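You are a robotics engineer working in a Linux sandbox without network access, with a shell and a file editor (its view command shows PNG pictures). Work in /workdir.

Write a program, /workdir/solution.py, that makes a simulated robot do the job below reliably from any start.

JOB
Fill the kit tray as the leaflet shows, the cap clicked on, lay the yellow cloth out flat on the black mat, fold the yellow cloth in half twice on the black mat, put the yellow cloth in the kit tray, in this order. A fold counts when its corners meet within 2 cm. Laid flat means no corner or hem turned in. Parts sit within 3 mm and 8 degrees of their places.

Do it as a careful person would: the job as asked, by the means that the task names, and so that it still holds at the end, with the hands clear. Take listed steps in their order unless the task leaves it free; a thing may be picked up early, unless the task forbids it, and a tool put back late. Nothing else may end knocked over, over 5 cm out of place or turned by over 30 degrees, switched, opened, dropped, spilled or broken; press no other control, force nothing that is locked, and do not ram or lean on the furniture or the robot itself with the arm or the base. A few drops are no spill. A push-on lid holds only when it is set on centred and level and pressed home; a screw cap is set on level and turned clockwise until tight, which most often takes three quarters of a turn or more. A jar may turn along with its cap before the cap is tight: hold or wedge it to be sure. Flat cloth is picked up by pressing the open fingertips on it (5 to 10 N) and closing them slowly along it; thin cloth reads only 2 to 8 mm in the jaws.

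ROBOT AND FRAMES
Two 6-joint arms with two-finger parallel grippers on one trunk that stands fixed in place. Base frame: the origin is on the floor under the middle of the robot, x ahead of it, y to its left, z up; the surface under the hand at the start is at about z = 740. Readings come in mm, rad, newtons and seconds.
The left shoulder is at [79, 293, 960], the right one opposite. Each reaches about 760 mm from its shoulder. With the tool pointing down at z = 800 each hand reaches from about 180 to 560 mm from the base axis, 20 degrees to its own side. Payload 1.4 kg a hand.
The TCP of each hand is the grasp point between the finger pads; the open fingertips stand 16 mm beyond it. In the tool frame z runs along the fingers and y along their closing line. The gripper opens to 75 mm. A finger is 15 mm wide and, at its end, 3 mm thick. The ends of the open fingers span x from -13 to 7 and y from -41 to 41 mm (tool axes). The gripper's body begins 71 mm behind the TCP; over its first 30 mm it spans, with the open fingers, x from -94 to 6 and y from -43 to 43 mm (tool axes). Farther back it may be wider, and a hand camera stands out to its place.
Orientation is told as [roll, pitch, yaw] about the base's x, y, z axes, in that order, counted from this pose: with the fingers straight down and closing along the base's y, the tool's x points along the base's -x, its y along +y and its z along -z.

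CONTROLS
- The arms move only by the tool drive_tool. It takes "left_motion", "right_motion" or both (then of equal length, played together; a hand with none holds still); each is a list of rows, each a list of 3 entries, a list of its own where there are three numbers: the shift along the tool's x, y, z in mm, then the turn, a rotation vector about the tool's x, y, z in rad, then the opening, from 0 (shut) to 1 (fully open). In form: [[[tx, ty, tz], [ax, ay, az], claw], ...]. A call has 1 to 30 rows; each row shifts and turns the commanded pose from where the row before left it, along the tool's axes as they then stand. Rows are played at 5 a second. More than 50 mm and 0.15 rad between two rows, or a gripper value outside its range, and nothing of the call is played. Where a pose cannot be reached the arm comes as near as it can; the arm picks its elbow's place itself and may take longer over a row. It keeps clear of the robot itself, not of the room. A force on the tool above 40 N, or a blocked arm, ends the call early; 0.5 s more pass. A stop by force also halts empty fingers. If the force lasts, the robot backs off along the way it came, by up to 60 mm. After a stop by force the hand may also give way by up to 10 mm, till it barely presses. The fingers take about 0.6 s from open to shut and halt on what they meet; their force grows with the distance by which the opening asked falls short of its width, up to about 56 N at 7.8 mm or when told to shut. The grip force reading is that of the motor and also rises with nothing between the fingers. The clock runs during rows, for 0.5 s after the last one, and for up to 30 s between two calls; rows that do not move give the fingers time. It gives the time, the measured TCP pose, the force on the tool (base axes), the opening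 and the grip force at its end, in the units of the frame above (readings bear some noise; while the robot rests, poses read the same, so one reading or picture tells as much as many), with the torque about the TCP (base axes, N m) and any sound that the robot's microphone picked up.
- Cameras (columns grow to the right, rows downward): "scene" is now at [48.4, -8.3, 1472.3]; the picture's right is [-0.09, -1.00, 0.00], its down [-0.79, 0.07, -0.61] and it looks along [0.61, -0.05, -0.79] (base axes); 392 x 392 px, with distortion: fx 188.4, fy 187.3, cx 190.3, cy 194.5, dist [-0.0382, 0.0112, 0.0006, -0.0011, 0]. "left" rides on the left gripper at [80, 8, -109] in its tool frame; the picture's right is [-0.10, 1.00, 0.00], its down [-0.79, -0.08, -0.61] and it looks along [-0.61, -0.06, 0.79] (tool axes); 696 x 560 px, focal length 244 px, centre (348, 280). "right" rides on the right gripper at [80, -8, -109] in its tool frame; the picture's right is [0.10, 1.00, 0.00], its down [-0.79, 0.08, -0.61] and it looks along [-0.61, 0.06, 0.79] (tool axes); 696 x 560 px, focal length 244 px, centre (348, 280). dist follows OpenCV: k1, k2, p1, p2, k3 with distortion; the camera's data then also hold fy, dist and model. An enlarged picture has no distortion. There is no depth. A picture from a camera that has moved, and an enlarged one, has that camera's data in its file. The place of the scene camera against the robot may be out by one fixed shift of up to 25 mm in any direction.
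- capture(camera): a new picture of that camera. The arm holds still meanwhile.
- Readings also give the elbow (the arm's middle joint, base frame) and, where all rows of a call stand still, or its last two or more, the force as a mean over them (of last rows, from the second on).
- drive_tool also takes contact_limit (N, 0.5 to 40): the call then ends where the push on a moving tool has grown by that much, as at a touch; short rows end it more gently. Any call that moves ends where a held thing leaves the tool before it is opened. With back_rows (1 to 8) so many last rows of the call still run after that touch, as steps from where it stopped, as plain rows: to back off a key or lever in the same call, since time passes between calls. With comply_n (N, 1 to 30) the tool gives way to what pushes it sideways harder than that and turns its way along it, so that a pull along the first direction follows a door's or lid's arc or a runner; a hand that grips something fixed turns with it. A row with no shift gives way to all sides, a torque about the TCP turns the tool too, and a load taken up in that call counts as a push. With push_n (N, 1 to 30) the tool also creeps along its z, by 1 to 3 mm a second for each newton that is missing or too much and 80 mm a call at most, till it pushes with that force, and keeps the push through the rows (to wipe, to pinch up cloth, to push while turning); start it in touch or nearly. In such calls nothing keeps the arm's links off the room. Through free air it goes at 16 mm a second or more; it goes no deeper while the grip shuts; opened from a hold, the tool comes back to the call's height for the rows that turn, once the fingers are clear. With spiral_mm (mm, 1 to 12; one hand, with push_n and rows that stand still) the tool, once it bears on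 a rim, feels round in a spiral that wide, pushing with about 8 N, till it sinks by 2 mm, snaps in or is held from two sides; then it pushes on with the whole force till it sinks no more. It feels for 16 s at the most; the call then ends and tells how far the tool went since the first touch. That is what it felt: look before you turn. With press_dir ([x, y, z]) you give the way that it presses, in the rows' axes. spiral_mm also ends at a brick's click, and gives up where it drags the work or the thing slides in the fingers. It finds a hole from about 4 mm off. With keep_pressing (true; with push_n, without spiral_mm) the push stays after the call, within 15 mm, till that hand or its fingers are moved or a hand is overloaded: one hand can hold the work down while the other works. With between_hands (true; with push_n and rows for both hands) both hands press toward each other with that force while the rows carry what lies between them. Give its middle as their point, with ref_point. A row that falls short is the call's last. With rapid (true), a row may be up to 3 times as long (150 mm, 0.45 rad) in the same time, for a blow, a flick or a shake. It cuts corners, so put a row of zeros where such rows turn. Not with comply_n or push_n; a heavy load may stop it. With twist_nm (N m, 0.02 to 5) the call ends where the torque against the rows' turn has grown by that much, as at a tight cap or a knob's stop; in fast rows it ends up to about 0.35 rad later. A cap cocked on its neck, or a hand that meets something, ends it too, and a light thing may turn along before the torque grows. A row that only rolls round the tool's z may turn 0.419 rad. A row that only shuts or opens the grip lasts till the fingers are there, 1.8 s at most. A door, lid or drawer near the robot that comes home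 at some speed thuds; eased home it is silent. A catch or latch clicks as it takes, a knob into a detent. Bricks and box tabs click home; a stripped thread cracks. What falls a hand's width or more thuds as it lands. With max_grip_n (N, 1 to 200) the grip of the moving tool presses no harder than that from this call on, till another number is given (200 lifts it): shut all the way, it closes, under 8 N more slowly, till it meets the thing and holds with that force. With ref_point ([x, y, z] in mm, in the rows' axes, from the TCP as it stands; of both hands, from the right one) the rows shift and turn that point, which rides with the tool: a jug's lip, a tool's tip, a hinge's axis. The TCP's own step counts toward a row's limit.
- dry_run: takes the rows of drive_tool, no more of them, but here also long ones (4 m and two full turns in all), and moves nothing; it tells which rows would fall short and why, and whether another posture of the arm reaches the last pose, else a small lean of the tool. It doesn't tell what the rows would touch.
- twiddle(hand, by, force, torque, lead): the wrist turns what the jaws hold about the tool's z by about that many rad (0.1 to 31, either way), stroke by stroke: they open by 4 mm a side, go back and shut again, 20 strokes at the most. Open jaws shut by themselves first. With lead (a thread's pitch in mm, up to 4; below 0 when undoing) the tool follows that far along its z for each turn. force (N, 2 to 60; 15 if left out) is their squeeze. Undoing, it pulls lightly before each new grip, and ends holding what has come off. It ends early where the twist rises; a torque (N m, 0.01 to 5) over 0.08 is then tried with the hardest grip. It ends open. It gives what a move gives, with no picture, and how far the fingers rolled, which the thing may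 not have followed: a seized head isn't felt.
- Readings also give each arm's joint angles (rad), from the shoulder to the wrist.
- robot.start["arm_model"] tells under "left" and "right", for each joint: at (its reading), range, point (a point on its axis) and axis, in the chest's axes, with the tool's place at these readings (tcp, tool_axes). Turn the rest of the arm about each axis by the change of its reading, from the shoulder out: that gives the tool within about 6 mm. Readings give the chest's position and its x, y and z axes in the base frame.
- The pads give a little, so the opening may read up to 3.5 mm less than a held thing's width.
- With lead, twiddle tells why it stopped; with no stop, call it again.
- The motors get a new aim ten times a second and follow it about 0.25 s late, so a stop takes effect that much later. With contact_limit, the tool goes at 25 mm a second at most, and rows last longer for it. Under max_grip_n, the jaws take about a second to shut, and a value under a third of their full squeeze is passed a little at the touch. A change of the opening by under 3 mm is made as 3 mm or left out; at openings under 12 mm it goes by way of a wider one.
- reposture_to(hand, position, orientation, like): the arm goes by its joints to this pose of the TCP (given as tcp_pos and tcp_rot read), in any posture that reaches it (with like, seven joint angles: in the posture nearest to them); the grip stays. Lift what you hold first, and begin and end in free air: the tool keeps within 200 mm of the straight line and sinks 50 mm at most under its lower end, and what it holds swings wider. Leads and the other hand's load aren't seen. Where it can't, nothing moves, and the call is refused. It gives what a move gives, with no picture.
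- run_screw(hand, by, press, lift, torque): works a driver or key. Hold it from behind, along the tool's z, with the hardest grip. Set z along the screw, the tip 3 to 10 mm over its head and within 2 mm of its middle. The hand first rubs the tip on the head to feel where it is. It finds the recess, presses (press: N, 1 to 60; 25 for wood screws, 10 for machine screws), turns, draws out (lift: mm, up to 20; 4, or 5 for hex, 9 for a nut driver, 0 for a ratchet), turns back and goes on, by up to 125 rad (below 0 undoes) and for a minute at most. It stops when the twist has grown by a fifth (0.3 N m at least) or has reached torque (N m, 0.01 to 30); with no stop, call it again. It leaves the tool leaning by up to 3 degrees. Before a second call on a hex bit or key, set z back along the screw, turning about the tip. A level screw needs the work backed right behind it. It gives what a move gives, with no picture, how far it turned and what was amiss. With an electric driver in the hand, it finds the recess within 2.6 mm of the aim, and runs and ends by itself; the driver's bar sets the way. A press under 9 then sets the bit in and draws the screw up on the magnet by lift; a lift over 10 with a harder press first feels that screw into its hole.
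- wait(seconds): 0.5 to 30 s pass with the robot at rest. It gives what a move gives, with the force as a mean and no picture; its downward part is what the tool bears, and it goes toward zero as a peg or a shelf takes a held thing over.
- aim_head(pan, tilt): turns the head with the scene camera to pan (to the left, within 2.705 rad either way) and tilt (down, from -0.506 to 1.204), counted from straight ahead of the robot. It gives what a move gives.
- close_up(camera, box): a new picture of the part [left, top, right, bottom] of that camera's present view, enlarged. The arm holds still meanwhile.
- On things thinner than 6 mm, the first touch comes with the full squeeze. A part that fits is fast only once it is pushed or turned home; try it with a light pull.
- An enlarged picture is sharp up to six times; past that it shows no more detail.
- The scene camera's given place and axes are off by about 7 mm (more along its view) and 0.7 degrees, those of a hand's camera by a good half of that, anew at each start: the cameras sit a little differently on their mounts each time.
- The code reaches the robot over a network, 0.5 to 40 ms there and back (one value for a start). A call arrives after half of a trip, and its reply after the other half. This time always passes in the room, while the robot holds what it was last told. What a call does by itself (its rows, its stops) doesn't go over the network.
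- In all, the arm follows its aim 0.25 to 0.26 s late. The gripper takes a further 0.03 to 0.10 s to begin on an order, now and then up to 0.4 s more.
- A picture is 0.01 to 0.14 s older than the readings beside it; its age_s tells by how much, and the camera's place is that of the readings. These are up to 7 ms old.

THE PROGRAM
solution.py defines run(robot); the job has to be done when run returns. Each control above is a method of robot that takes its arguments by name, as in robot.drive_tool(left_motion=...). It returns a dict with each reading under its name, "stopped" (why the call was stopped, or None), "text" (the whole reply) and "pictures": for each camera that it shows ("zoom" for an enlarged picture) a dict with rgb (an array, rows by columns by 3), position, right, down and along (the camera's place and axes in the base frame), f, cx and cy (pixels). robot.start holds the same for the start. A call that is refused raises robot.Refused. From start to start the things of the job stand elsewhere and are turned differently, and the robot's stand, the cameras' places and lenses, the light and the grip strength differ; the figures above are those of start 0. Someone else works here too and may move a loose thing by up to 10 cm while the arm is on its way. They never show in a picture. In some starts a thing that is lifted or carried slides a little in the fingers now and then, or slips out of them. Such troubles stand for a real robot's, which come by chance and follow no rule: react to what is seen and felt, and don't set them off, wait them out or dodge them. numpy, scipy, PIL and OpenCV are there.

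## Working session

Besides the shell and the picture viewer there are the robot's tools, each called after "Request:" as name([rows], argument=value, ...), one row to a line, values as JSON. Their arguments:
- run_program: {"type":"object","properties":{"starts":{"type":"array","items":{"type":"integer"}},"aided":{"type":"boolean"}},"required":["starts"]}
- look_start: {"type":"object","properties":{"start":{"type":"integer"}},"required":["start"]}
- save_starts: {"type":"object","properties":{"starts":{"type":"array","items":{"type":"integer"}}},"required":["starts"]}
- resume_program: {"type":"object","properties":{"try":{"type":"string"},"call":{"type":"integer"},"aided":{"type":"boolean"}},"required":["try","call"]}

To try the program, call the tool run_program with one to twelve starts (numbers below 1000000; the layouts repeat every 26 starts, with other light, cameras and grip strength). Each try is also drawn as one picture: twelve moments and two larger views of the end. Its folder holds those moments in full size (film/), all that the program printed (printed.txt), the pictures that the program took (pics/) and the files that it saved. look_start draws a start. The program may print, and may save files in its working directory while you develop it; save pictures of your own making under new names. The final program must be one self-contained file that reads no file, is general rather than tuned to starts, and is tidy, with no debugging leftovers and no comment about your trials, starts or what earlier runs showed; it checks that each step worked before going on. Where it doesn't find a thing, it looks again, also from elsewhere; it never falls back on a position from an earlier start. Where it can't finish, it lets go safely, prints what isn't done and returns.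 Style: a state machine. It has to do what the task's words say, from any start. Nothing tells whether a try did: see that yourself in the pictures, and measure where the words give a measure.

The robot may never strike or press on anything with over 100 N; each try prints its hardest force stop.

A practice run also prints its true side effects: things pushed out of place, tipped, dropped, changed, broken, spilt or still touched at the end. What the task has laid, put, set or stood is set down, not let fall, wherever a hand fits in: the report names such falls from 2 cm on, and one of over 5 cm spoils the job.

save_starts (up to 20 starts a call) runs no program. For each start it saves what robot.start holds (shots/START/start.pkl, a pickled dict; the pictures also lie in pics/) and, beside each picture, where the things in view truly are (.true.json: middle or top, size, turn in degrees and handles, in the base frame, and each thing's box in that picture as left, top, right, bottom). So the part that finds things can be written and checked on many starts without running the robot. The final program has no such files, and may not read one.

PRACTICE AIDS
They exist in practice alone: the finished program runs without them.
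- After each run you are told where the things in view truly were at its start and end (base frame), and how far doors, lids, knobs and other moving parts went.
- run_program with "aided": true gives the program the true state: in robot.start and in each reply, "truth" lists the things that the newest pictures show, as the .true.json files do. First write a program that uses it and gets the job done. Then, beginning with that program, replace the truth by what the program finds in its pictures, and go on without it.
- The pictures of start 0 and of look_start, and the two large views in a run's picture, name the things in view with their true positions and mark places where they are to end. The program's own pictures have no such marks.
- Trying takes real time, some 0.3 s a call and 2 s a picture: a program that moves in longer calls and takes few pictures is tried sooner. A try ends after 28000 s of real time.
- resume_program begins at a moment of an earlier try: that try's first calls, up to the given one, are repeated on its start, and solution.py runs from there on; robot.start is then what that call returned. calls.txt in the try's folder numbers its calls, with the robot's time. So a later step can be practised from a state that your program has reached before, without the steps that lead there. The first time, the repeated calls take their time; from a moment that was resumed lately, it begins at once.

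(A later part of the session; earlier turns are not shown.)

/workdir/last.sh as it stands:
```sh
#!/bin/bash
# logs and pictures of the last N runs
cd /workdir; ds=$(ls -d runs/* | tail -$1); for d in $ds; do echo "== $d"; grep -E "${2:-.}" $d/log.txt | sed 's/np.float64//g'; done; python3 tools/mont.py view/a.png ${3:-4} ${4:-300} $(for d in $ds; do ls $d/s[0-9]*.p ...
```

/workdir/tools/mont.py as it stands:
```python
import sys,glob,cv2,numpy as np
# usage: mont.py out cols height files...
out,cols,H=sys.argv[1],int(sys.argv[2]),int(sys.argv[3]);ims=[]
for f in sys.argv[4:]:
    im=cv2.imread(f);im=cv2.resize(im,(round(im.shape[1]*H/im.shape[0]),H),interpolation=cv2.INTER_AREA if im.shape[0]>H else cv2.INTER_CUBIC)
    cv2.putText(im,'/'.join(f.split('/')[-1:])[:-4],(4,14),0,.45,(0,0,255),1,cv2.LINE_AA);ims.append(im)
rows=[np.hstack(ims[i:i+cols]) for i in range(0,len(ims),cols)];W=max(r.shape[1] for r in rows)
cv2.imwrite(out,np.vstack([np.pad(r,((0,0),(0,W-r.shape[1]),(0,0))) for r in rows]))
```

```bash
cd /workdir; cat dev/dbg.py dev/c0.py dev/c2.py dev/c6.py dev/c7.py
```

```text
import pickle, time, os
np.set_printoptions(linewidth=200, suppress=True, precision=2)
_LOG = []
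def log(*a):
    with open('log.txt', 'a') as f:
        print(*a, file=f)
def save_state(rig, name, **extra):
    pickle.dump(dict(arms=[dict(a.__dict__) for a in rig.arms], mat=(rig.mat.xy, rig.mat.yaw), scene=rig.scene, scene_error=rig.scene_error, **extra), open(name, 'wb'))
def load_state(robot, name):
    d = pickle.load(open(name, 'rb')); rig = Rig.__new__(Rig); rig.robot = robot; rig.arms = []
    for a in d['arms']:
        arm = Arm.__new__(Arm); arm.__dict__.update(a); arm.measure_links(); arm.friction = a.get('friction', np.array([3.0, 11.0, 7.0, 5.0, 6.0, 4.0]) / 1000); arm.update(robot.start); arm.rest_here(); arm.claw = 0 if arm.gap < 12 else arm.gap / 75; rig.arms.append(arm)
    rig.left, rig.right = rig.arms; rig.mat = Frame(*d['mat']); rig.scene = d['scene']; rig.scene_error = d['scene_error']; rig.reply = robot.start; rig.obstacles = {}
    return rig, d
def vdump(v):
    d = dict(v.__dict__); d['rgb'] = v.rgb.astype(np.uint8); d.pop('gray'); d = {k: x for k, x in d.items() if k in ('rgb','f','centre','position','axes','hidden','hand')}
    return d
def vload(d):
    v = View.__new__(View); v.__dict__.update(d); v.rgb = v.rgb.astype(np.float32); v.gray = v.rgb.mean(2); return v
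def truth_frame(rig, truth):
    m = [t for t in truth if t['name'] == 'black mat'][0]
    F = Frame(m['top'][:2], np.radians(m['yaw'] + 90))
    return lambda p: np.concatenate([rig.mat.world(F.local(np.array(p, float))), np.array(p, float)[..., 2:]], -1)
def thing(truth, name, key='centre'):
    return next((t for t in truth if t['name'] == name and key in t), None)
class Spy:
    """logs every call with whatever its reply says beyond the readings"""
    def __init__(s, robot): s._r = robot; s.start = robot.start; s.Refused = robot.Refused; s.n = 0; s.truth = None
    def __getattr__(s, name):
        fn = getattr(s._r, name)
        def call(**kw):
            rep = fn(**kw); s.n += 1
            keys = ('clock', 'left_', 'right_', 'chest', 'head pan', 'truth')
            txt = ' | '.join(l for l in rep.get('text', '').split('\n') if l.strip() and not l.startswith(keys))
            a = {k: (len(v) if k.endswith('motion') else v) for k, v in kw.items() if k != 'press_dir'}
            with open('spy.txt', 'a') as f:
                print(s.n, rep.get('clock'), name, a, rep.get('stopped') or '', txt[:600] if name not in ('capture', 'close_up') else '', [rep.get(h + k) for h in HANDS if h + '_motion' in kw for k in ('_tcp_pos', '_finger_gap', '_contact_force')], file=f)
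            return rep
        return call
def guard(fn):
    def run(robot):
        import traceback
        try: fn(robot)
        except Exception: log('CRASH', traceback.format_exc()[-700:])
    return run
class X:
    def __init__(s, robot, state):
        robot = Spy(robot); s.robot = robot; s.rig, s.d = load_state(robot, state); s.rig.heard(robot.start)
        s.H = ClothHands(s.rig)
        s.T = robot.capture(camera='scene')['truth']; s.W = truth_frame(s.rig, s.T); s.n = 0
    def snap(s, name, pts=None):
        rig = s.rig
        v = rig.scene_view(at(rig.mat.world([[-170,-190],[-170,330],[230,-190],[230,330]])) if pts is None else pts)
        s.n += 1; cv2.imwrite(f's{s.n:02d}_{name}.png', v.rgb[..., ::-1].astype(np.uint8))
        return s.cloth(name)
    def cloth(s, name=''):
        c = thing(s.robot.capture(camera='scene')['truth'], 'yellow cloth')
        if c is None: log(name, 'no cloth'); return
        C = s.W(c['own_corners']); s.C = C
        log(name, np.round(C).astype(int).tolist(), 'top', c['top_z'], 'open', c['lies_open'])
        return C
    def hsnap(s, arm, name):
        v = s.rig.hand_view(arm, learn=False); s.n += 1; cv2.imwrite(f's{s.n:02d}_{name}.png', v.rgb[..., ::-1].astype(np.uint8))
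    def tcp(s, tip, R): return np.asarray(tip) - R @ [-3, 0, TIP] + UP * 10 * abs(R[2, 0])
    def over(s, arm, xy, R, h, claw=None):
        q = arm.reach((s.tcp(at(xy, h), R), R)); assert q is not None, 'unreachable'
        s.rig.swing({arm: q}, claws=None if claw is None else {arm: claw})
    def cap_away(s):
        rig = s.rig; a = rig.right; p = s.W(thing(s.T, 'spray cap')['centre'])[:2]; R = hand_axes(heading(p - a.base), .2)
        s.over(a, p, R, 130); rig.line(a, (at(p, 45), R)); rig.settle(a); rig.line(a, (at(p, 21), R), step=10); rig.settle(a)
        rig.grip({a: 0}, 6, max_grip_n=15); log('cap gap', a.gap); rig.shift(a, UP * 100)
        p = rig.mat.world([-60, -300]); R = hand_axes(0, .2); s.over(a, p, R, 100); rig.line(a, (at(p, 21), R), step=10); rig.grip({a: .6}, 4, max_grip_n=200); rig.shift(a, UP * 120); rig.park(a)
@guard
def run(robot):
    x = X(robot, '/workdir/runs/009_start14/state.pkl'); rig = x.rig; l, r = rig.arms; H = x.H; M = rig.mat
    P = nextp(); S = Sheet(cloth_outline(rig.scene_view(at(M.world(box_corners(MAT_HALF + 10)))), 4))
    u = globals()[P.pop('f')](x, S, r, **P); S, C = look(x, 'f2'); mism(x, C, u)
def hlook(x, a, xy, name, h=110, box=None):
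    rig = x.rig; H = x.H
    plan = H.plan({a: xy}); R = plan[1][a][2]
    rig.swing({a: rig.joint_path(a, [(tcp_for(at(xy - towards(plan[1][a][1]) * 30, h), R), R)])[0]}, claws={a: 1})
    v = rig.hand_view(a, box or [198, 60, 498, 300], learn=False); x.n += 1
    C = x.C; im = v.rgb[..., ::-1].astype(np.uint8).copy()
    for i, c in enumerate(C): cv2.putText(im, str(i), tuple(int(k) for k in v.project(c)), 0, .4, (255, 0, 0), 1, cv2.LINE_AA)
    cv2.imwrite(f's{x.n:02d}_{name}.png', im)
def look(x, name, pts=None):
    rig = x.rig; M = rig.mat
    v = rig.scene_view(at(M.world(box_corners(MAT_HALF + 10))) if pts is None else pts); o = cloth_outline(v)
    C = x.cloth(name); S = Sheet(o)
    x.n += 1; pickle.dump(dict(view=vdump(v), C=C, mat=(M.xy, M.yaw)), open(f'd{x.n:02d}.pkl', 'wb'))
    im = v.rgb[..., ::-1].astype(np.uint8).copy()
    for i, c in enumerate(C): cv2.circle(im, tuple(int(k) for k in v.project(c)), 4, (255, 0, 0), 1)
    cv2.imwrite(f's{x.n:02d}_{name}.png', im); log('  area', round(S.area), 'sides', S.sides.round(), 'diag', S.diagonals.round(), 'true diag', norm(C[:2] - C[2:]).round(), 'call', x.robot.n); return S, C
def square(x, S, gain=1.0):
    rig = x.rig; l, r = rig.arms; H = x.H; M = rig.mat
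    i = S.diagonals.argmin(); ends = sorted(S.corners[[i, i + 2]], key=lambda p: -p[1]); d = unit(ends[0] - ends[1]); pull = np.ptp(S.diagonals) / 4 * gain
    ok = H.rub({a: (p - d * a.side * 28, p - d * a.side * (28 - pull)) for a, p in zip((l, r), ends)}, 5); log('pull', pull, ok); rig.park(l, r)
def mism(x, C, u):
    v = left_of(u); D = norm(C[:, None] - C[None]); 
    log('   rel', [(round(float((c[:2] - C[:, :2].mean(0)) @ u)), round(float((c[:2] - C[:, :2].mean(0)) @ v)), round(float(c[2] - 740))) for c in C], 'near', np.sort(D + np.eye(4) * 999, 1)[:, 0].round(), 'max', D.max().round())
def foldA(x, S, u, end, opening=44, inset=12, trail=True):
    """u: wished laying direction; end: where the fold edge's middle ends"""
    rig = x.rig; l, r = rig.arms; H = x.H; M = rig.mat
    mids = S.corners + S.edges / 2; i = np.abs(unit(S.edges[:2]) @ u).argmax(); ml, mr = sorted(mids[[i, i + 2]], key=lambda p: -p[1]); e = unit(ml - mr); n = -left_of(e)
    spots = {l: ml - e * inset, r: mr + e * inset}
    plan = H.plan(spots, {l: n, r: n}); log('plan', plan and (round(plan[0], 2), np.array([w[1] for w in plan[1].values()]), heading(n)))
    H.approach(spots, plan[1], opening); ok = H.pinch(spots, opening); log('pinch', ok, l.gap, r.gap, [(H.touch(a) - spots[a]).round(1) for a in spots])
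    if not ok: return
    width = norm(spots[l] - spots[r]) - 2; v = left_of(u) * np.sign(left_of(u) @ e); turn = wrap(heading(v) - heading(e))
    P = lambda f, h: {a: at(end - u * f + v * a.side * width / 2, h) for a in (l, r)}
    path = lambda *ps: {a: [p[a] for p in ps] for a in (l, r)}
    H.carry({a: [H.tip(a) + UP * 130, P(165, 140)[a]] for a in (l, r)}, turn); mism(x, x.cloth('  hang'), u)
    H.carry(path(P(150, 105), P(50, 30), P(0, 6)), trail=-u if trail else u * 0); mism(x, x.cloth('  laid'), u); log([a.goal[1][:, 2].round(2) for a in (l, r)])
    withdraw(x, l, r)
def foldB(x, S, a, sense=-1, opening=75, push=8, back=0):
    rig = x.rig; H = x.H; M = rig.mat
    i = S.sides[:2].argmax(); e = unit(S.edges[i] - S.edges[i + 2]); e = e * np.sign(e[1]); p = S.centre + left_of(e) * back
    plan = H.plan({a: p}, {a: e}); H.approach({a: p}, plan[1], opening); H.pinch({a: p}, opening, push); log('pinch', a.gap, H.yaw[a], a.goal[1][:, 2])
    P = lambda k, h: at(p + e * k * sense, h); u = e * sense
    H.carry({a: [P(0, 125), P(-90, 125)]}, trail=e * 0); mism(x, x.cloth('  hang'), u); x.hsnap(a, 'hang')
    H.carry({a: [P(-75, 90), P(20, 30), P(65, 8)]}, trail=-u); mism(x, x.cloth('  laid'), u); x.hsnap(a, 'laid')
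    withdraw(x, a); return u
def pat(x, a, p, d, slide=0, push=5):
    H = x.H; plan = H.plan({a: p}, {a: left_of(d)}, .5); H.approach({a: p - d * slide}, plan[1], 0)
    H.hover({a: p - d * slide}, 18); x.rig.settle(a, within=2.5); H.hover({a: p}, 2, step=5); H.slide({a: (p, p)}, push, rows=2); H.hover({a: p}, 4); H.hover({a: p}, 50)
def turn_cloth(x, spots, centre, to, turn):
    H = x.H; n = int(max(abs(turn) / .09, norm(to - centre) / 12)) + 2; sh = np.linspace(0, 1, n)
    tracks = {a: np.array([centre + (to - centre) * s + rot_z(turn * s)[:2, :2] @ (p - centre) * (1 + .02 * min(4 * s, 1)) for s in sh]) for a, p in spots.items()}
    plan = H.shove_plan(tracks, turn); log('shove', plan and plan[0]); H.shove(tracks, plan[1])
def nextp():
    L = open('/workdir/dev/queue.txt').read().strip().split('\n'); open('/workdir/dev/queue.txt', 'w').write('\n'.join(L[1:])); log('PARAMS', L[0]); return eval('dict(' + L[0] + ')')
def foldB(x, S, a, sense=-1, opening=75, push=8, back=0):
    rig = x.rig; H = x.H; M = rig.mat
    i = S.sides[:2].argmax(); e = unit(S.edges[i] - S.edges[i + 2]); e = e * np.sign(e[1]); p = S.centre + left_of(e) * back
    plan = H.plan({a: p}, {a: e}); H.approach({a: p}, plan[1], opening); H.pinch({a: p}, opening, push); log('pinch', a.gap)
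    P = lambda k, h: at(p + e * k * sense, h); u = e * sense
    H.carry({a: [P(0, 125), P(-110, 125)]}, trail=e * 0); mism(x, x.cloth('  hang'), u)
    H.carry({a: [P(-50, 85), P(35, 28), P(70, 8)]}, trail=-u)
    withdraw(x, a); return u
def hem_pinch(x, a, hem, n, g, push=6, out=10):
    rig = x.rig; H = x.H; op = g + out; p0 = hem + n * (g - op / 2); p1 = hem + n * g
    plan = H.plan({a: p0}, {a: n}); H.approach({a: p0}, plan[1], op); H.hover({a: p0}, 16); rig.settle(a, within=2); H.hover({a: p0}, 2, step=6)
    H.slide({a: (p0, p0)}, push, rows=2)
    if not H.slide({a: (p0, p1)}, push, (op, 0)): rig.sync(a); H.slide({a: (p1, p1)}, push, (0, 0), 4)
    log('pinched', a.gap, (H.touch(a) - p1).round(1)); H.hover({a: p1}, 8, claws={a: 0}); return p1
def foldC(x, S, a, g=30, side=12, top=90):
    rig = x.rig; H = x.H; M = rig.mat
    L = M.local(S.corners); far = np.argsort(L[:, 0])[2:]; cr, cl = sorted(S.corners[far], key=lambda p: p[1]); n = unit(cl - cr); b = left_of(n)
    p = hem_pinch(x, a, cr + b * side, n, g); C = x.cloth('pinch'); log('corner from tip', (C[:2] - H.tip(a)).round().tolist())
    q = cl + b * side + n * -2
    P = lambda s, h: at(p + (q - p) * s, h)
    H.carry({a: [P(.08, 45), P(.25, top)]}, trail=n * 0); C = x.cloth('up'); log('corner from tip', (C[:2] - H.tip(a)).round().tolist()); x.hsnap(a, 'up')
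    H.carry({a: [P(.5, top), P(.8, top * .6), P(1, 16)]}, trail=n); C = x.cloth('over'); log('corner from tip', (C[:2] - H.tip(a)).round().tolist(), a.goal[1][:, 2]); x.hsnap(a, 'over')
    withdraw(x, a); return n
def pad_corners(x, S):
    L = x.rig.mat.local(S.corners)
    return [S.corners[(L @ d).argmax()] for d in ([1, 1], [-1, 1], [-1, -1], [1, -1])]
def hang_lay(x, a, mid, u, L, roll=1, name=''):
    H = x.H; P = lambda k, h: at(mid + u * k * L, h)
    H.carry({a: [P(-.75, L + 5)]}, trail=u * 0); mism(x, x.cloth('  hang'), u); x.hsnap(a, 'hang')
    H.carry({a: [P(-.55, L * .7), P(.2, 28), P(.5, 8)]}, trail=-u * roll); mism(x, x.cloth('  laid'), u)
    if roll: withdraw(x, a)
    else: x.rig.grip({a: .4}, 3); x.rig.shift(a, UP * 60); x.rig.park(a)
def fold_centre(x, S, a, inset=12, opening=56, push=8, tilt=.5, pitch=.7, sense=-1):
    rig = x.rig; H = x.H; fl, nl, nr, fr = pad_corners(x, S); e = unit(nl + fl - nr - fr); b = left_of(e)
    p = (nl + nr) / 2; p = p + b * ((S.outline - p) @ b)[np.abs((S.outline - p) @ e) < 15].max() - b * inset
    yaw = heading(-b); H.approach({a: p}, {a: (0, yaw, hand_axes(yaw, tilt))}, opening); H.pinch({a: p}, opening, push); log('pinch', a.gap)
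    H.axes[a] = hand_axes(yaw, tilt - pitch)
    H.carry({a: [at(p - b * 10, 80), at(p - b * 40, 175)]}, trail=e * 0)
    hang_lay(x, a, p - b * 50, e * sense, 175); return e * sense
def pad_shut(x, S, a, g=40, out=10, turn=0):
    H = x.H; fl, nl, nr, fr = pad_corners(x, S); n = unit(fl - nr); hem = nr + n * min(0, ((S.outline - nr) @ n).min())
    p = hem_pinch(x, a, hem, n, g, out=out); mism(x, x.cloth('pinch'), -n)
    H.carry({a: [at(p + n * 40, 100), at(p + n * 120, 165)]}, trail=n * 0)
    hang_lay(x, a, S.centre, -n, 165); return -n
def scoop(x, S, a, depth=25, roll=.9, opening=45, where='right'):
    rig = x.rig; H = x.H; fl, nl, nr, fr = pad_corners(x, S)
    hem, L = dict(right=((nr + fr) / 2, 115), shut=(nr, 165), rightfar=(nr * .25 + fr * .75, 115))[where]
    n = unit(S.centre - hem) if where != 'rightfar' else unit(fl - fr); hem = hem + n * ((S.outline - hem) @ n)[np.abs(cross2(n, S.outline - hem)) < 12].min()
    plan = H.plan({a: hem}, {a: n}); R0 = plan[1][a][2]; R = rot(np.r_[-left_of(n), 0] * roll) @ R0; y = R[:, 1] * np.sign(R[2, 1])
    pose = lambda k, h, gap: (at(hem + n * k, h) - R @ [-3, 0, TIP] + y * (gap / 2 + 3) + UP * 10 * abs(R[2, 0]), R)
    rig.swing({a: rig.joint_path(a, [pose(-20, 50, opening)])[0]}, claws={a: opening / 75}); rig.line(a, pose(-20, 12, opening)); rig.settle(a); rig.line(a, pose(-20, 1, opening), step=6)
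    qs = rig.joint_path(a, [pose(k, 0, opening) for k in np.linspace(-20, depth, 7)] + [pose(depth, 0, g) for g in np.linspace(opening, 4, 6)])
    rig.play({a: [q + a.give(q, -UP * 3) for q in qs]}, {a: np.r_[[opening] * 7, np.linspace(opening, 0, 6)] / 75}); rig.line(a, pose(depth, 5, 4), claw=0); log('pinch', a.gap); mism(x, x.cloth('pinch'), -n); x.hsnap(a, 'grip')
    H.yaw[a], H.axes[a] = plan[1][a][1], R0
    H.carry({a: [at(hem + n * 30, L * .6), at(hem + n * L * .7, L)]}, trail=n * 0)
    hang_lay(x, a, hem + n * L / 2, -n, L); return -n
def iron(x, a, p, d, length=60, push=4):
    H = x.H; plan = H.plan({a: p + d * length / 2}, {a: d}, .2); H.approach({a: p}, plan[1], 0); y = H.axes[a][:2, 1]; y = unit(y) * np.sign(y @ d)
    H.hover({a: p}, 22); x.rig.settle(a, within=2.5); H.hover({a: p}, 2, step=6); H.slide({a: (p, p)}, push, rows=2)
    e = p + y * (length / 2 + 5); H.slide({a: (p, e)}, push, (0, length)); H.hover({a: e}, 4); H.hover({a: e}, 50)
def foldD(x, S, a, g=32, side=45, top=100, open=.25, short=0, ironing=True):
    rig = x.rig; H = x.H; M = rig.mat; cl, nl, nr, cr = pad_corners(x, S); n = unit(cl - cr); b = left_of(n)
    p = hem_pinch(x, a, cr + b * side, n, g); C = x.cloth('pinch'); log('corner from tip', (C[:2] - H.tip(a)).round().tolist())
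    q = C[2:, :2].mean(0) + b * side - n * (g + short)
    P = lambda s, h: at(p + (q - p) * s, h)
    H.carry({a: [P(.08, 45), P(.3, top * .9), P(.6, top)]}, trail=-n); C = x.cloth('up'); log('corner from tip', (C[:2] - H.tip(a)).round().tolist())
    H.carry({a: [P(.85, top * .6), P(1, 14)]}, trail=-n); C = x.cloth('over'); log('corner from tip', (C[:2] - H.tip(a)).round().tolist(), a.goal[1][:, 2]); x.hsnap(a, 'over')
    rig.grip({a: open}, 4); z = a.goal[1][:, 2]; rig.shift(a, -z * 25 + np.r_[n, 0] * 15, step=8); rig.shift(a, np.r_[n, 0] * 20 + UP * 20); rig.shift(a, UP * 50); rig.park(a)
    if ironing:
        S, C = look(x, 'rel'); mism(x, C, n); d = unit(n - b * .5); iron(x, a, C[2:, :2].mean(0) - d * 62 + b * 8, d, 70); rig.park(a)
    return n
def foldD(x, S, a, g=24, side=45, top=105, open=.25, short=0, ironing=True, push=6):
    rig = x.rig; H = x.H; M = rig.mat; fl, nl, nr, fr = pad_corners(x, S); c0, c1 = (fl, fr) if a is rig.right else (fr, fl); n = unit(c1 - c0); b = left_of(n) * a.side
    C = x.cloth('before'); mv = np.argsort((C[:, :2] - c0) @ n); rel = lambda C: (C[mv[:2]] - H.tip(a)).round().tolist()
    near = np.abs((S.outline - c0) @ b - side) < 12; hem = c0 + b * side; hem = hem + n * (((S.outline - hem) @ n)[near].min() + 2)
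    p = hem_pinch(x, a, hem, n, g, push, dh=2); C = x.cloth('pinch'); log('corner from tip', rel(C))
    q = C[mv[2:], :2].mean(0) + b * (side - 3) - n * (g + short)
    P = lambda s, h: at(p + (q - p) * s, h)
    H.carry({a: [P(.08, 45), P(.3, top * .9), P(.6, top)]}, trail=-n); C = x.cloth('up'); log('corner from tip', rel(C))
    H.carry({a: [P(.85, top * .6), P(1, 12)]}, trail=-n); C = x.cloth('over'); log('corner from tip', rel(C), a.goal[1][:, 2]); x.hsnap(a, 'over')
    rig.grip({a: open}, 4); z = a.goal[1][:, 2]; rig.shift(a, -z * 15 + np.r_[n, 0] * 25, step=8); rig.shift(a, UP * 50); rig.park(a)
    if ironing:
        S, C = look(x, 'rel'); mism(x, C, n); d = unit(n - b * .5); iron(x, a, C[mv[2:], :2].mean(0) - d * 62 + b * 8, d, 70); rig.park(a)
    return n
def heights(x, S, a):
    rig = x.rig; H = x.H; fl, nl, nr, fr = pad_corners(x, S); m = (fl + fr) / 2; b = unit(nl - fl)
    plan = H.plan({a: m}); H.approach({a: m}, plan[1], 0)
    for k in (-25, 25, -45, 45):
        p = m + b * k; H.hover({a: p}, 25); H.hover({a: p}, 2, step=6); z = []
        for f in (2, 4, 8, 14, 22):
            H.slide({a: (p, p)}, f, rows=2); z.append(a.pose[0][2] - 756)
        log('height', k, np.array(z), a.force); H.hover({a: p}, 25)
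    rig.park(a); return b
def hem_pinch(x, a, hem, n, g, push=6, out=10, dh=2.5):
    rig = x.rig; H = x.H; op = g + out; p0 = hem + n * (g - op / 2); p1 = hem + n * g
    plan = H.plan({a: p0}, {a: n}); _, yaw, R0, _ = plan[1][a]
    def pose(gap, h):
        R = rot(np.r_[-left_of(n), 0] * np.arcsin(dh / max(gap + 6, 18))) @ R0
        return tcp_for(at(p1 - n * gap / 2, h), R), R
    H.approach({a: p0}, {a: (0, yaw, pose(op, 0)[1])}, op); rig.line(a, pose(op, 16)); rig.settle(a, within=2); rig.line(a, pose(op, 2), step=6)
    gaps = np.r_[op, op, np.linspace(op, 0, 9)[1:]]; qs = [q + a.give(q, -UP * push) for q in rig.joint_path(a, [pose(k, 2) for k in gaps])]
    if not rig.play({a: qs}, {a: gaps / 75}): rig.sync(a); rig.play({a: qs[-1:] * 4}, {a: 0})
    H.axes[a] = R0; log('pinched', a.gap, (H.touch(a) - p1).round(1)); H.hover({a: p1}, 8, claws={a: 0}); return p1
def try_hem(x, S, a, g=26, side=40, **k):
    rig = x.rig; H = x.H; fl, nl, nr, fr = pad_corners(x, S); c0, c1 = fl, fr; n = unit(c1 - c0); b = left_of(n) * a.side
    C = x.cloth('before'); mv = np.argsort((C[:, :2] - c0) @ n); rel = lambda C: (C[mv[:2]] - H.tip(a)).round().tolist()
    near = np.abs((S.outline - c0) @ b - side) < 12; hem = c0 + b * side; hem = hem + n * (((S.outline - hem) @ n)[near].min() + 2)
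    p = hem_pinch(x, a, hem, n, g, **k); C = x.cloth('pinch'); log('corner from tip', rel(C))
    H.carry({a: [at(p + n * 10, 45), at(p + n * 50, 90)]}, trail=n * 0); C = x.cloth('up'); log('corner from tip', rel(C)); x.hsnap(a, 'up'); return n
def iron(x, a, p, d, length=65, push=5, roll=.035):
    H = x.H; rig = x.rig; plan = H.plan({a: p + d * length / 2}, {a: d}, .2); _, yaw, R0, _ = plan[1][a]; y = unit(R0[:2, 1]); y = y * np.sign(y @ d)
    R = rot(np.r_[-left_of(y), 0] * roll) @ R0
    H.approach({a: p}, {a: (0, yaw, R)}, 0)
    H.hover({a: p}, 24); rig.settle(a, within=2.5); H.hover({a: p}, 4, step=6); H.slide({a: (p, p)}, push, rows=2)
    e = p + y * (length / 2 + 3); H.slide({a: (p, e)}, push, (0, length)); H.hover({a: e}, 6); H.hover({a: e}, 50)
def foldD(x, S, a, g=42, side=45, top=105, open=.3, short=10, push=10):
    rig = x.rig; H = x.H; M = rig.mat; fl, nl, nr, fr = pad_corners(x, S); c0, c1 = (fl, fr) if a is rig.right else (fr, fl); n = unit(c1 - c0); b = left_of(n) * a.side
    C = x.cloth('before'); mv = np.argsort((C[:, :2] - c0) @ n); rel = lambda C: (C[mv[:2]] - H.tip(a)).round().tolist()
    near = np.abs((S.outline - c0) @ b - side) < 12; hem = c0 + b * side; hem = hem + n * (((S.outline - hem) @ n)[near].min() + 2)
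    p = hem_pinch(x, a, hem, n, g, push, dh=2); C = x.cloth('pinch')
    q = C[mv[2:], :2].mean(0) + b * (side - 8) - n * (g + short)
    P = lambda s, h: at(p + (q - p) * s, h)
    H.carry({a: [P(.08, 45), P(.3, top * .9), P(.6, top), P(.85, top * .6), P(1, 12)]}, trail=-n)
    rig.grip({a: open}, 4); z = a.goal[1][:, 2]; rig.shift(a, -z * 15 + np.r_[n, 0] * 35, step=8); rig.shift(a, UP * 50); rig.park(a)
    S, C = look(x, 'rel'); mism(x, C, n); d = unit(n - b * .4); iron(x, a, C[mv[2:], :2].mean(0) - d * 62 + b * 8, d, 70); rig.park(a)
    return n
def transport(x, S, a, g=52, side=35, edge='right'):
    rig = x.rig; H = x.H; fl, nl, nr, fr = pad_corners(x, S)
    n, b = (unit(fl - fr + nl - nr), unit(nr - fr + nl - fl))[::1 if edge == 'right' else -1]
    hem = fr + b * side; near = np.abs((S.outline - hem) @ b) < 12; hem = hem + n * (((S.outline - hem) @ n)[near].min() + 2)
    p = hem_pinch(x, a, hem, n, g, 10, 8, dh=4.3); mism(x, x.cloth('pinch'), -n)
    P = lambda k, h: at(p + n * k, h)
    H.carry({a: [P(30, 60), P(70, 130), P(140, 130)]}, trail=n * 0); mism(x, x.cloth('hang'), -n); x.hsnap(a, 'hang')
    H.carry({a: [P(130, 85), P(70, 25), P(40, 10)]}, level=True); mism(x, x.cloth('laid'), -n)
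    rig.grip({a: .4}, 3); rig.shift(a, UP * 60); rig.park(a); S, C = look(x, 'rel'); mism(x, C, -n)
    d = unit(-n - b * .4); iron(x, a, P(40, 0)[:2] + n * 15, d, 72); rig.park(a); return -n
def chain(x, S, a, **k):
    n = foldD(x, S, a, **k); S, C = look(x, 'f2'); mism(x, C, n); return transport(x, S, a)
def foldZ(x, S, a, g=44, side=35, push=10, short=0, laid=110):
    rig = x.rig; H = x.H; M = rig.mat; fl, nl, nr, fr = pad_corners(x, S); c0, c1 = (fl, fr) if a is rig.right else (fr, fl); n = unit(c1 - c0); b = left_of(n) * -a.side * -1
    b = unit(nl + nr - fl - fr)
    C = x.cloth('before'); mv = np.argsort((C[:, :2] - c0) @ n); rel = lambda C: (C[mv[:2]] - H.tip(a)).round().tolist()
    near = np.abs((S.outline - c0) @ b - side) < 12; hem = c0 + b * side; hem = hem + n * (((S.outline - hem) @ n)[near].min() + 2)
    p = hem_pinch(x, a, hem, n, g, push, dh=2); C = x.cloth('pinch'); log('corner from tip', rel(C)); L = 250 - g
    P = lambda k, h: at(p + n * k, h)
    H.carry({a: [P(15, 70), P(60, 170), P(40, L + 30), P(-10, L + 30)]}, trail=n * 0); C = x.cloth('hang'); log('free from tip', (C[mv[2:]] - H.tip(a)).round().tolist()); x.hsnap(a, 'hang')
    H.carry({a: [P(20, L - 10), P(70, L - 50), P(20 + laid + 40, L - laid + 10)]}, trail=n * 0); C = x.cloth('half'); log('free', C[mv[2:]].round().tolist()); x.hsnap(a, 'half')
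    off = (C[mv[:2], :2].mean(0) - H.tip(a)[:2]) @ b
    q = C[mv[2:], :2].mean(0) - b * off + n * (g + short); s = H.tip(a)
    H.carry({a: [at(s[:2] * .6 + q * .4, 80), at(s[:2] * .25 + q * .75, 45), at(q, 10)]}, level=True); C = x.cloth('laid'); mism(x, C, -n); x.hsnap(a, 'laid')
    rig.grip({a: .4}, 3); rig.shift(a, UP * 60); rig.park(a); S, C = look(x, 'rel'); mism(x, C, -n)
    d = unit(-n - b * .4); iron(x, a, q + n * 15, d, 72); rig.park(a); return -n
def pin(x, a, p, push=6):
    rig = x.rig; H = x.H; o = rig.other(a); out = heading(p - a.base)
    yaw, tilt, lean = grid(out + np.arange(-5, 6) * .3, np.arange(0, 1.0, .1), out + np.arange(-4, 5) * .3); R = hand_axes(yaw, tilt, lean)
    good = np.all([rig.allows(a, tcp_for(at(p, h), R), R) for h in (0, 70)], 0); cost = tilt + .1 * (yaw - out) ** 2; J = a.rough_joints(tcp_for(at(p), R), R)[0]
    for i in sorted(np.flatnonzero(good), key=cost.__getitem__):
        gap = ball_gap(a.balls(J[i]), o.balls(o.aim))
        if gap > 12: break
    else: raise Trouble('no pin')
    log('pin', (yaw[i] - out).round(2), tilt[i], (lean[i] - out).round(2), gap)
    H.approach({a: p}, {a: (0, yaw[i], R[i])}, 0); H.hover({a: p}, 30); rig.settle(a, within=3); H.hover({a: p}, 4, step=7); H.slide({a: (p, p)}, push, rows=2)
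def foldD(x, S, a, g=42, side=50, top=105, open=.17, short=0, push=10, lat=5, ironing=True):
    rig = x.rig; H = x.H; M = rig.mat; fl, nl, nr, fr = pad_corners(x, S); c0, c1 = (fl, fr) if a is rig.right else (fr, fl); n = unit(c1 - c0); b = left_of(n) * a.side
    C = x.cloth('before'); mv = np.argsort((C[:, :2] - c0) @ n); rel = lambda C: (C[mv[:2]] - H.tip(a)).round().tolist()
    near = np.abs((S.outline - c0) @ b - side) < 12; hem = c0 + b * side; hem = hem + n * (((S.outline - hem) @ n)[near].min() + 2)
    p = hem_pinch(x, a, hem, n, g, push, dh=2); C = x.cloth('pinch')
    q = C[mv[2:], :2].mean(0) + b * (side - lat) - n * (g + short)
    P = lambda s, h: at(p + (q - p) * s, h)
    H.carry({a: [P(.08, 45), P(.3, top * .9), P(.6, top), P(.85, top * .6), P(1, 12)]}, trail=-n); x.hsnap(a, 'over')
    o = rig.other(a); pp = q - n * (125 - g - 25); pin(x, o, pp); x.hsnap(a, 'pinned')
    rig.grip({a: open}, 3); rig.shift(a, np.r_[n, 0] * 65, step=8); rig.grip({a: .5}, 2); rig.shift(a, UP * 50); H.hover({o: pp}, 6); H.hover({o: pp}, 60); rig.park(a, o)
    if ironing:
        S, C = look(x, 'rel'); mism(x, C, n); d = unit(n - b * .4); iron(x, a, C[mv[2:], :2].mean(0) - d * 62 + b * 8, d, 70); rig.park(a)
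    return n
def wipe2(x, a, s, e, push=3):
    H = x.H; rig = x.rig; H.hover({a: H.tip(a)[:2]}, 38); H.hover({a: s}, 38, claws={a: 0}); H.hover({a: s}, 5, step=8); H.slide({a: (s, s)}, push, rows=1)
    H.slide({a: (s, e)}, push, rows=int(norm(e - s) / 10) + 1); H.hover({a: e}, 6)
def foldD(x, S, a, g=42, side=50, top=105, grip=2, short=4, push=10, lat=5, wipes=2, wp=3):
    rig = x.rig; H = x.H; M = rig.mat; fl, nl, nr, fr = pad_corners(x, S); c0, c1 = (fl, fr) if a is rig.right else (fr, fl); n = unit(c1 - c0); b = left_of(n) * a.side
    C = x.cloth('before'); mv = np.argsort((C[:, :2] - c0) @ n); rel = lambda C: (C[mv[:2]] - H.tip(a)).round().tolist()
    near = np.abs((S.outline - c0) @ b - side) < 12; hem = c0 + b * side; hem = hem + n * (((S.outline - hem) @ n)[near].min() + 2)
    p = hem_pinch(x, a, hem, n, g, push, dh=2); C = x.cloth('pinch'); K = C[mv[2:], :2].mean(0)
    q = K + b * (side - lat) - n * (g + short)
    P = lambda s, h: at(p + (q - p) * s, h)
    H.carry({a: [P(.08, 45), P(.3, top * .9), P(.6, top), P(.85, top * .6), P(1, 12)]}, trail=-n)
    o = rig.other(a); pp = K - n * 102 + b * 65; pin(x, o, pp, 10); H.axes[a] = a.goal[1]
    if grip: rig.grip({a: 0}, 3, max_grip_n=grip)
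    else: rig.grip({a: .17}, 3)
    end = a.goal[0] + np.r_[n, 0] * 75
    for k in range(3):
        if rig.line(a, (end, a.goal[1]), step=8): break
        log('stop', rig.reply['stopped']); rig.sync(a)
    rig.grip({a: .4}, 2, max_grip_n=200); mism(x, x.cloth('pulled'), n)
    for k, t in enumerate([K, K + b * 120][:wipes]):
        d = unit(t - pp); wipe2(x, a, pp + d * 45, t + d * 12, wp); mism(x, x.cloth('wiped'), n)
    H.hover({a: H.tip(a)[:2]}, 50); H.hover({o: pp}, 6); H.hover({o: pp}, 60); rig.park(a, o)
    return n
```

```bash
cd /workdir; for d in runs/06[6-9]* runs/07* runs/08* runs/09*; do echo "== $d $(grep PARAMS $d/log.txt)"; grep "   rel" $d/log.txt | sed 's/np.float64//g' | tail -2; done | cut -c1-170; grep -E "^[a-z0-9]* \[\[" runs/050_start14/log.txt | cut -c1-150; sed -n '/def withdraw/,/^def /p' dev/c5.py
```

```text
== runs/066_start14 PARAMS f='scoop', where='shut', depth=30
   rel [(-6, 33, 17), (23, 3, 10), (-9, -6, 7), (-8, -30, 14)] near [40. 33. 25. 25.] max 63.0
   rel [(-6, 34, 12), (23, 2, 10), (-8, -6, 3), (-9, -30, 10)] near [40. 33. 26. 26.] max 64.0
== runs/067_start14 PARAMS f='fold_centre'
   rel [(15, 0, 1), (7, -23, 1), (-20, 4, 1), (-2, 19, 13)] near [24. 24. 26. 26.] max 45.0
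   rel [(15, 1, 1), (8, -22, 1), (-20, 3, 1), (-3, 19, 13)] near [24. 24. 26. 26.] max 44.0
== runs/068_start14 PARAMS f='foldD'
== runs/069_start14 PARAMS f='foldD', open=.12, side=35
== runs/070_start14 PARAMS f='foldD', open=.12, side=35, g=24
== runs/071_start14 PARAMS f='foldD'
   rel [(42, 1, 8), (47, -12, 8), (-125, 34, 1), (36, -23, 12)] near [ 13.  13. 171.  16.] max 178.0
   rel [(38, 0, 8), (42, -13, 9), (-119, 32, 1), (39, -20, 8)] near [ 14.   8. 159.   8.] max 167.0
== runs/072_start14 PARAMS f='foldD', side=55, g=20
   rel [(39, -8, 14), (37, -14, 9), (-97, 40, 1), (21, -18, 25)] near [  8.   8. 134.  22.] max 144.0
   rel [(36, -6, 13), (35, -12, 9), (-98, 32, 2), (27, -14, 10)] near [  7.   7. 133.   8.] max 140.0
== runs/073_start14 PARAMS f='foldD', side=55, g=30
   rel [(33, -3, 14), (33, -10, 9), (-90, 32, 1), (24, -19, 22)] near [  9.   9. 127.  18.] max 131.0
   rel [(38, 3, 12), (36, -5, 9), (-100, 23, 1), (26, -21, 19)] near [  9.   9. 134.  21.] max 139.0
== runs/074_start14 PARAMS f='heights'
   rel [(-5, 125, 13), (3, 122, 9), (-4, -125, 1), (6, -122, 14)] near [ 9.  9. 17. 17.] max 250.0
== runs/075_start14 PARAMS f='try_hem', dh=2
   rel [(108, 4, 13), (105, -4, 9), (-141, 15, 4), (-72, -14, 102)] near [  9.   9. 123. 123.] max 250.0
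== runs/076_start14 PARAMS f='try_hem', dh=3.5
   rel [(107, 4, 12), (104, -4, 9), (-143, 12, 2), (-68, -13, 97)] near [  9.   9. 124. 124.] max 250.0
== runs/077_start14 PARAMS f='try_hem', dh=2, push=14
   rel [(108, 3, 13), (106, -5, 9), (-142, 12, 3), (-72, -10, 94)] near [  9.   9. 117. 117.] max 250.0
== runs/078_start14 PARAMS f='try_hem', dh=2, push=10, g=42
   rel [(79, 12, 13), (77, 4, 9), (-78, -1, 97), (-78, -15, 113)] near [ 9.  9. 21. 21.] max 188.0
== runs/079_start14 PARAMS f='try_hem', dh=2, push=10, g=54
   rel [(82, 6, 8), (85, -3, 8), (-83, 2, 84), (-84, -5, 106)] near [ 9.  9. 23. 23.] max 195.0
== runs/080_start14 PARAMS f='try_hem', dh=2, push=10, g=65
   rel [(70, 5, 13), (68, -3, 9), (-65, 6, 85), (-74, -7, 102)] near [ 9.  9. 23. 23.] max 170.0
== runs/081_start14 PARAMS f='foldD', push=10, g=42, side=45
   rel [(-6, 5, 3), (-5, 2, 2), (-2, 3, 20), (14, -9, 16)] near [ 3.  3. 18. 20.] max 27.0
   rel [(-9, 5, 3), (-9, 2, 2), (2, 3, 20), (16, -9, 10)] near [ 3.  3. 20. 21.] max 29.0
== runs/082_start14 PARAMS f='foldD', push=10, g=42, side=60, open=.15
   rel [(8, 21, 1), (-12, 31, 2), (-9, -23, 9), (13, -29, 5)] near [23. 23. 23. 23.] max 65.0
== runs/083_start14 PARAMS f='foldD', push=10, g=36, side=52, open=.5
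   rel [(8, 8, 14), (6, 3, 9), (-27, -5, 25), (12, -7, 11)] near [ 7.  7. 38. 12.] max 41.0
   rel [(6, 7, 14), (3, 3, 9), (-16, -1, 24), (7, -9, 9)] near [ 7.  7. 24. 13.] max 28.0
== runs/084_start14 PARAMS f='chain'
   rel [(9, 18, 9), (9, 11, 8), (-17, -7, 39), (0, -22, 23)] near [ 7.  7. 28. 28.] max 47.0
   rel [(10, 15, 5), (8, 13, 3), (-19, -4, 29), (1, -24, 8)] near [ 3.  3. 35. 35.] max 42.0
== runs/085_start14 PARAMS f='chain', side=52, g=40, short=6
   rel [(-1, 4, 5), (-1, -8, 1), (-7, 9, 24), (8, -5, 14)] near [13. 13. 21. 16.] max 29.0
   rel [(0, 6, 1), (-2, -11, 1), (-5, 7, 21), (8, -3, 8)] near [15. 14. 21. 14.] max 27.0
== runs/086_start14 PARAMS f='foldZ'
   rel [(20, -19, 3), (20, 17, 1), (-17, -4, 7), (-23, 5, 21)] near [36. 36. 18. 18.] max 52.0
   rel [(16, -18, 3), (17, 18, 1), (-15, -2, 6), (-18, 3, 18)] near [36. 36. 13. 13.] max 43.0
== runs/087_start14 PARAMS f='foldZ', side=50
   rel [(7, -16, 4), (21, 17, 1), (-19, -2, 13), (-9, 1, 24)] near [31. 37. 15. 15.] max 45.0
   rel [(1, -17, 3), (17, 18, 1), (-13, 2, 8), (-4, -3, 13)] near [17. 32. 11. 11.] max 38.0
== runs/088_start14 PARAMS f='foldD'
   rel [(13, 4, 8), (12, 0, 5), (-23, 5, 22), (-1, -9, 31)] near [ 5.  5. 28. 28.] max 39.0
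   rel [(6, 6, 6), (6, 1, 5), (-23, 4, 16), (11, -10, 15)] near [ 5.  5. 31. 16.] max 37.0
== runs/089_start14 PARAMS f='foldD', side=42, short=6
   rel [(1, 5, 11), (1, 1, 8), (-10, 7, 16), (9, -13, 8)] near [ 5.  5. 12. 17.] max 29.0
   rel [(0, 6, 7), (1, 2, 6), (-8, 6, 12), (7, -15, 10)] near [ 4.  4.  9. 18.] max 25.0
== runs/090_start14 PARAMS f='foldD', side=58, short=6, g=46
   rel [(6, 8, 9), (8, 0, 8), (-22, 5, 23), (7, -12, 14)] near [ 8.  8. 32. 13.] max 34.0
   rel [(3, 8, 7), (6, 1, 6), (-13, 5, 14), (4, -13, 10)] near [ 8.  8. 18. 15.] max 26.0
== runs/091_start14 PARAMS f='foldD'
   rel [(5, 0, 9), (4, -4, 6), (-13, 10, 12), (3, -5, 9)] near [ 5.  3. 22.  3.] max 24.0
   rel [(6, -1, 9), (5, -4, 6), (-14, 11, 14), (3, -6, 9)] near [ 4.  4. 23.  4.] max 25.0
== runs/092_start14 PARAMS f='foldD', side=42, grip=0
   rel [(-14, 4, 5), (-17, 3, 3), (11, -3, 13), (20, -4, 5)] near [ 4.  4. 12. 12.] max 38.0
   rel [(-14, 4, 5), (-17, 3, 3), (11, -3, 13), (20, -4, 6)] near [ 4.  4. 11. 11.] max 38.0
== runs/093_start14 PARAMS f='foldD', side=42, grip=4, wp=5
   rel [(-13, 7, 5), (-16, 5, 3), (10, 0, 16), (18, -13, 2)] near [ 4.  4. 20. 20.] max 38.0
   rel [(-13, 7, 5), (-16, 5, 3), (10, 0, 16), (18, -13, 2)] near [ 4.  4. 20. 20.] max 38.0
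flat [[535, -254, 741], [289, -237, 741], [302, 11, 741], [547, -8, 752]] top 752.0 open 0.98
f1 [[471, -238, 753], [463, -236, 749], [474, 13, 741], [464, 11, 754]] top 754.0 open 0.51
f2 [[478, -88, 746], [458, -93, 742], [473, -77, 752], [468, -90, 764]] top 772.0 open 0.25
def withdraw(x, *arms):
    rig = x.rig; rig.grip(dict.fromkeys(arms, .25), 3)
    rig.move({a: [(a.goal[0] - a.goal[1][:, 2] * 30, a.goal[1]), (a.goal[0] - a.goal[1][:, 2] * 30 + UP * 50, a.goal[1])] for a in arms}, step=10); rig.park(*arms)
def fold2(x, C, a, back=58, opening=56, push=8, sense=1):
```

```bash
cd /workdir; cat runs/093*/log.txt | sed 's/np.float64//g' | cut -c1-200; sed -n 30,62p src/30_rig.py; ./last.sh 3 "XXX" 3 400
```

```text
PARAMS f='foldD', side=42, grip=4, wp=5
before [[471, -238, 753], [463, -236, 749], [474, 13, 741], [464, 11, 754]] top 754.0 open 0.51
pinched 6.4 [-2.   9.6]
pinch [[476, -225, 753], [468, -223, 749], [457, -21, 754], [447, -22, 766]] top 770.0 open 0.44
pin -0.6 0.30000000000000004 0.0 18.281527358369104
pulled [[474, -235, 746], [472, -232, 744], [463, -258, 758], [455, -268, 746]] top 764.0 open 0.28
   rel [(-13, 8, 6), (-16, 6, 4), (10, -3, 18), (19, -12, 6)] near [ 4.  4. 18. 18.] max 40.0
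wiped [[475, -238, 741], [473, -234, 741], [473, -264, 754], [456, -272, 741]] top 764.0 open 0.29
   rel [(-14, 6, 1), (-18, 4, 1), (12, 3, 14), (20, -14, 1)] near [ 4.  4. 23. 23.] max 42.0
wiped [[469, -242, 745], [467, -239, 743], [462, -265, 756], [450, -273, 742]] top 763.0 open 0.29
   rel [(-13, 7, 5), (-16, 5, 3), (10, 0, 16), (18, -13, 2)] near [ 4.  4. 20. 20.] max 38.0
f2 [[469, -242, 745], [467, -239, 743], [462, -265, 756], [450, -273, 742]] top 763.0 open 0.29
  area 18645 sides [139. 126. 130. 129.] diag [184. 187.] true diag [26. 38.] call 45
   rel [(-13, 7, 5), (-16, 5, 3), (10, 0, 16), (18, -13, 2)] near [ 4.  4. 20. 20.] max 38.0
            motions = {}
            for arm, path in paths.items():
                claw = np.broadcast_to((claws or {}).get(arm, arm.claw), count)
                motions[arm.name + "_motion"] = [arm.row_to(*row) for row in list(zip(path, claw))[first:first + 30]]
            reply = self.heard(self.robot.drive_tool(**motions, **options))
            short = "out of reach" in reply["text"] and any(norm(arm.pose[0] - arm.goal[0]) > 25 for arm in paths)
            if reply["stopped"] or short or "push_n" in options or "comply_n" in options:
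                for arm in paths:
                    arm.rest_here()
            if reply["stopped"] or short:
                return False
        return True

    def sync(self, *arms):
        """In free air, give the robot an absolute aim so that its commanded pose is known again."""
        for arm in arms:
            if arm.in_step:
                continue
            position, axes = arm.chain(arm.aim)[:2]
            angles = Rotation.from_matrix(axes @ TOOL_DOWN).as_euler("xyz")
            like = np.zeros(7)
            like[arm.joints] = arm.aim
            try:
                self.heard(self.robot.reposture_to(hand=arm.name, position=position.tolist(),
                                                   orientation=angles.tolist(), like=like.tolist()))
            except self.robot.Refused:
                continue
            arm.command, arm.lead, arm.in_step = (position, axes), np.zeros(6), not self.reply["stopped"]

    @staticmethod
    def joint_path(arm, poses):
        path = []
        for pose in poses:
== runs/091_start14
== runs/092_start14
== runs/093_start14
```

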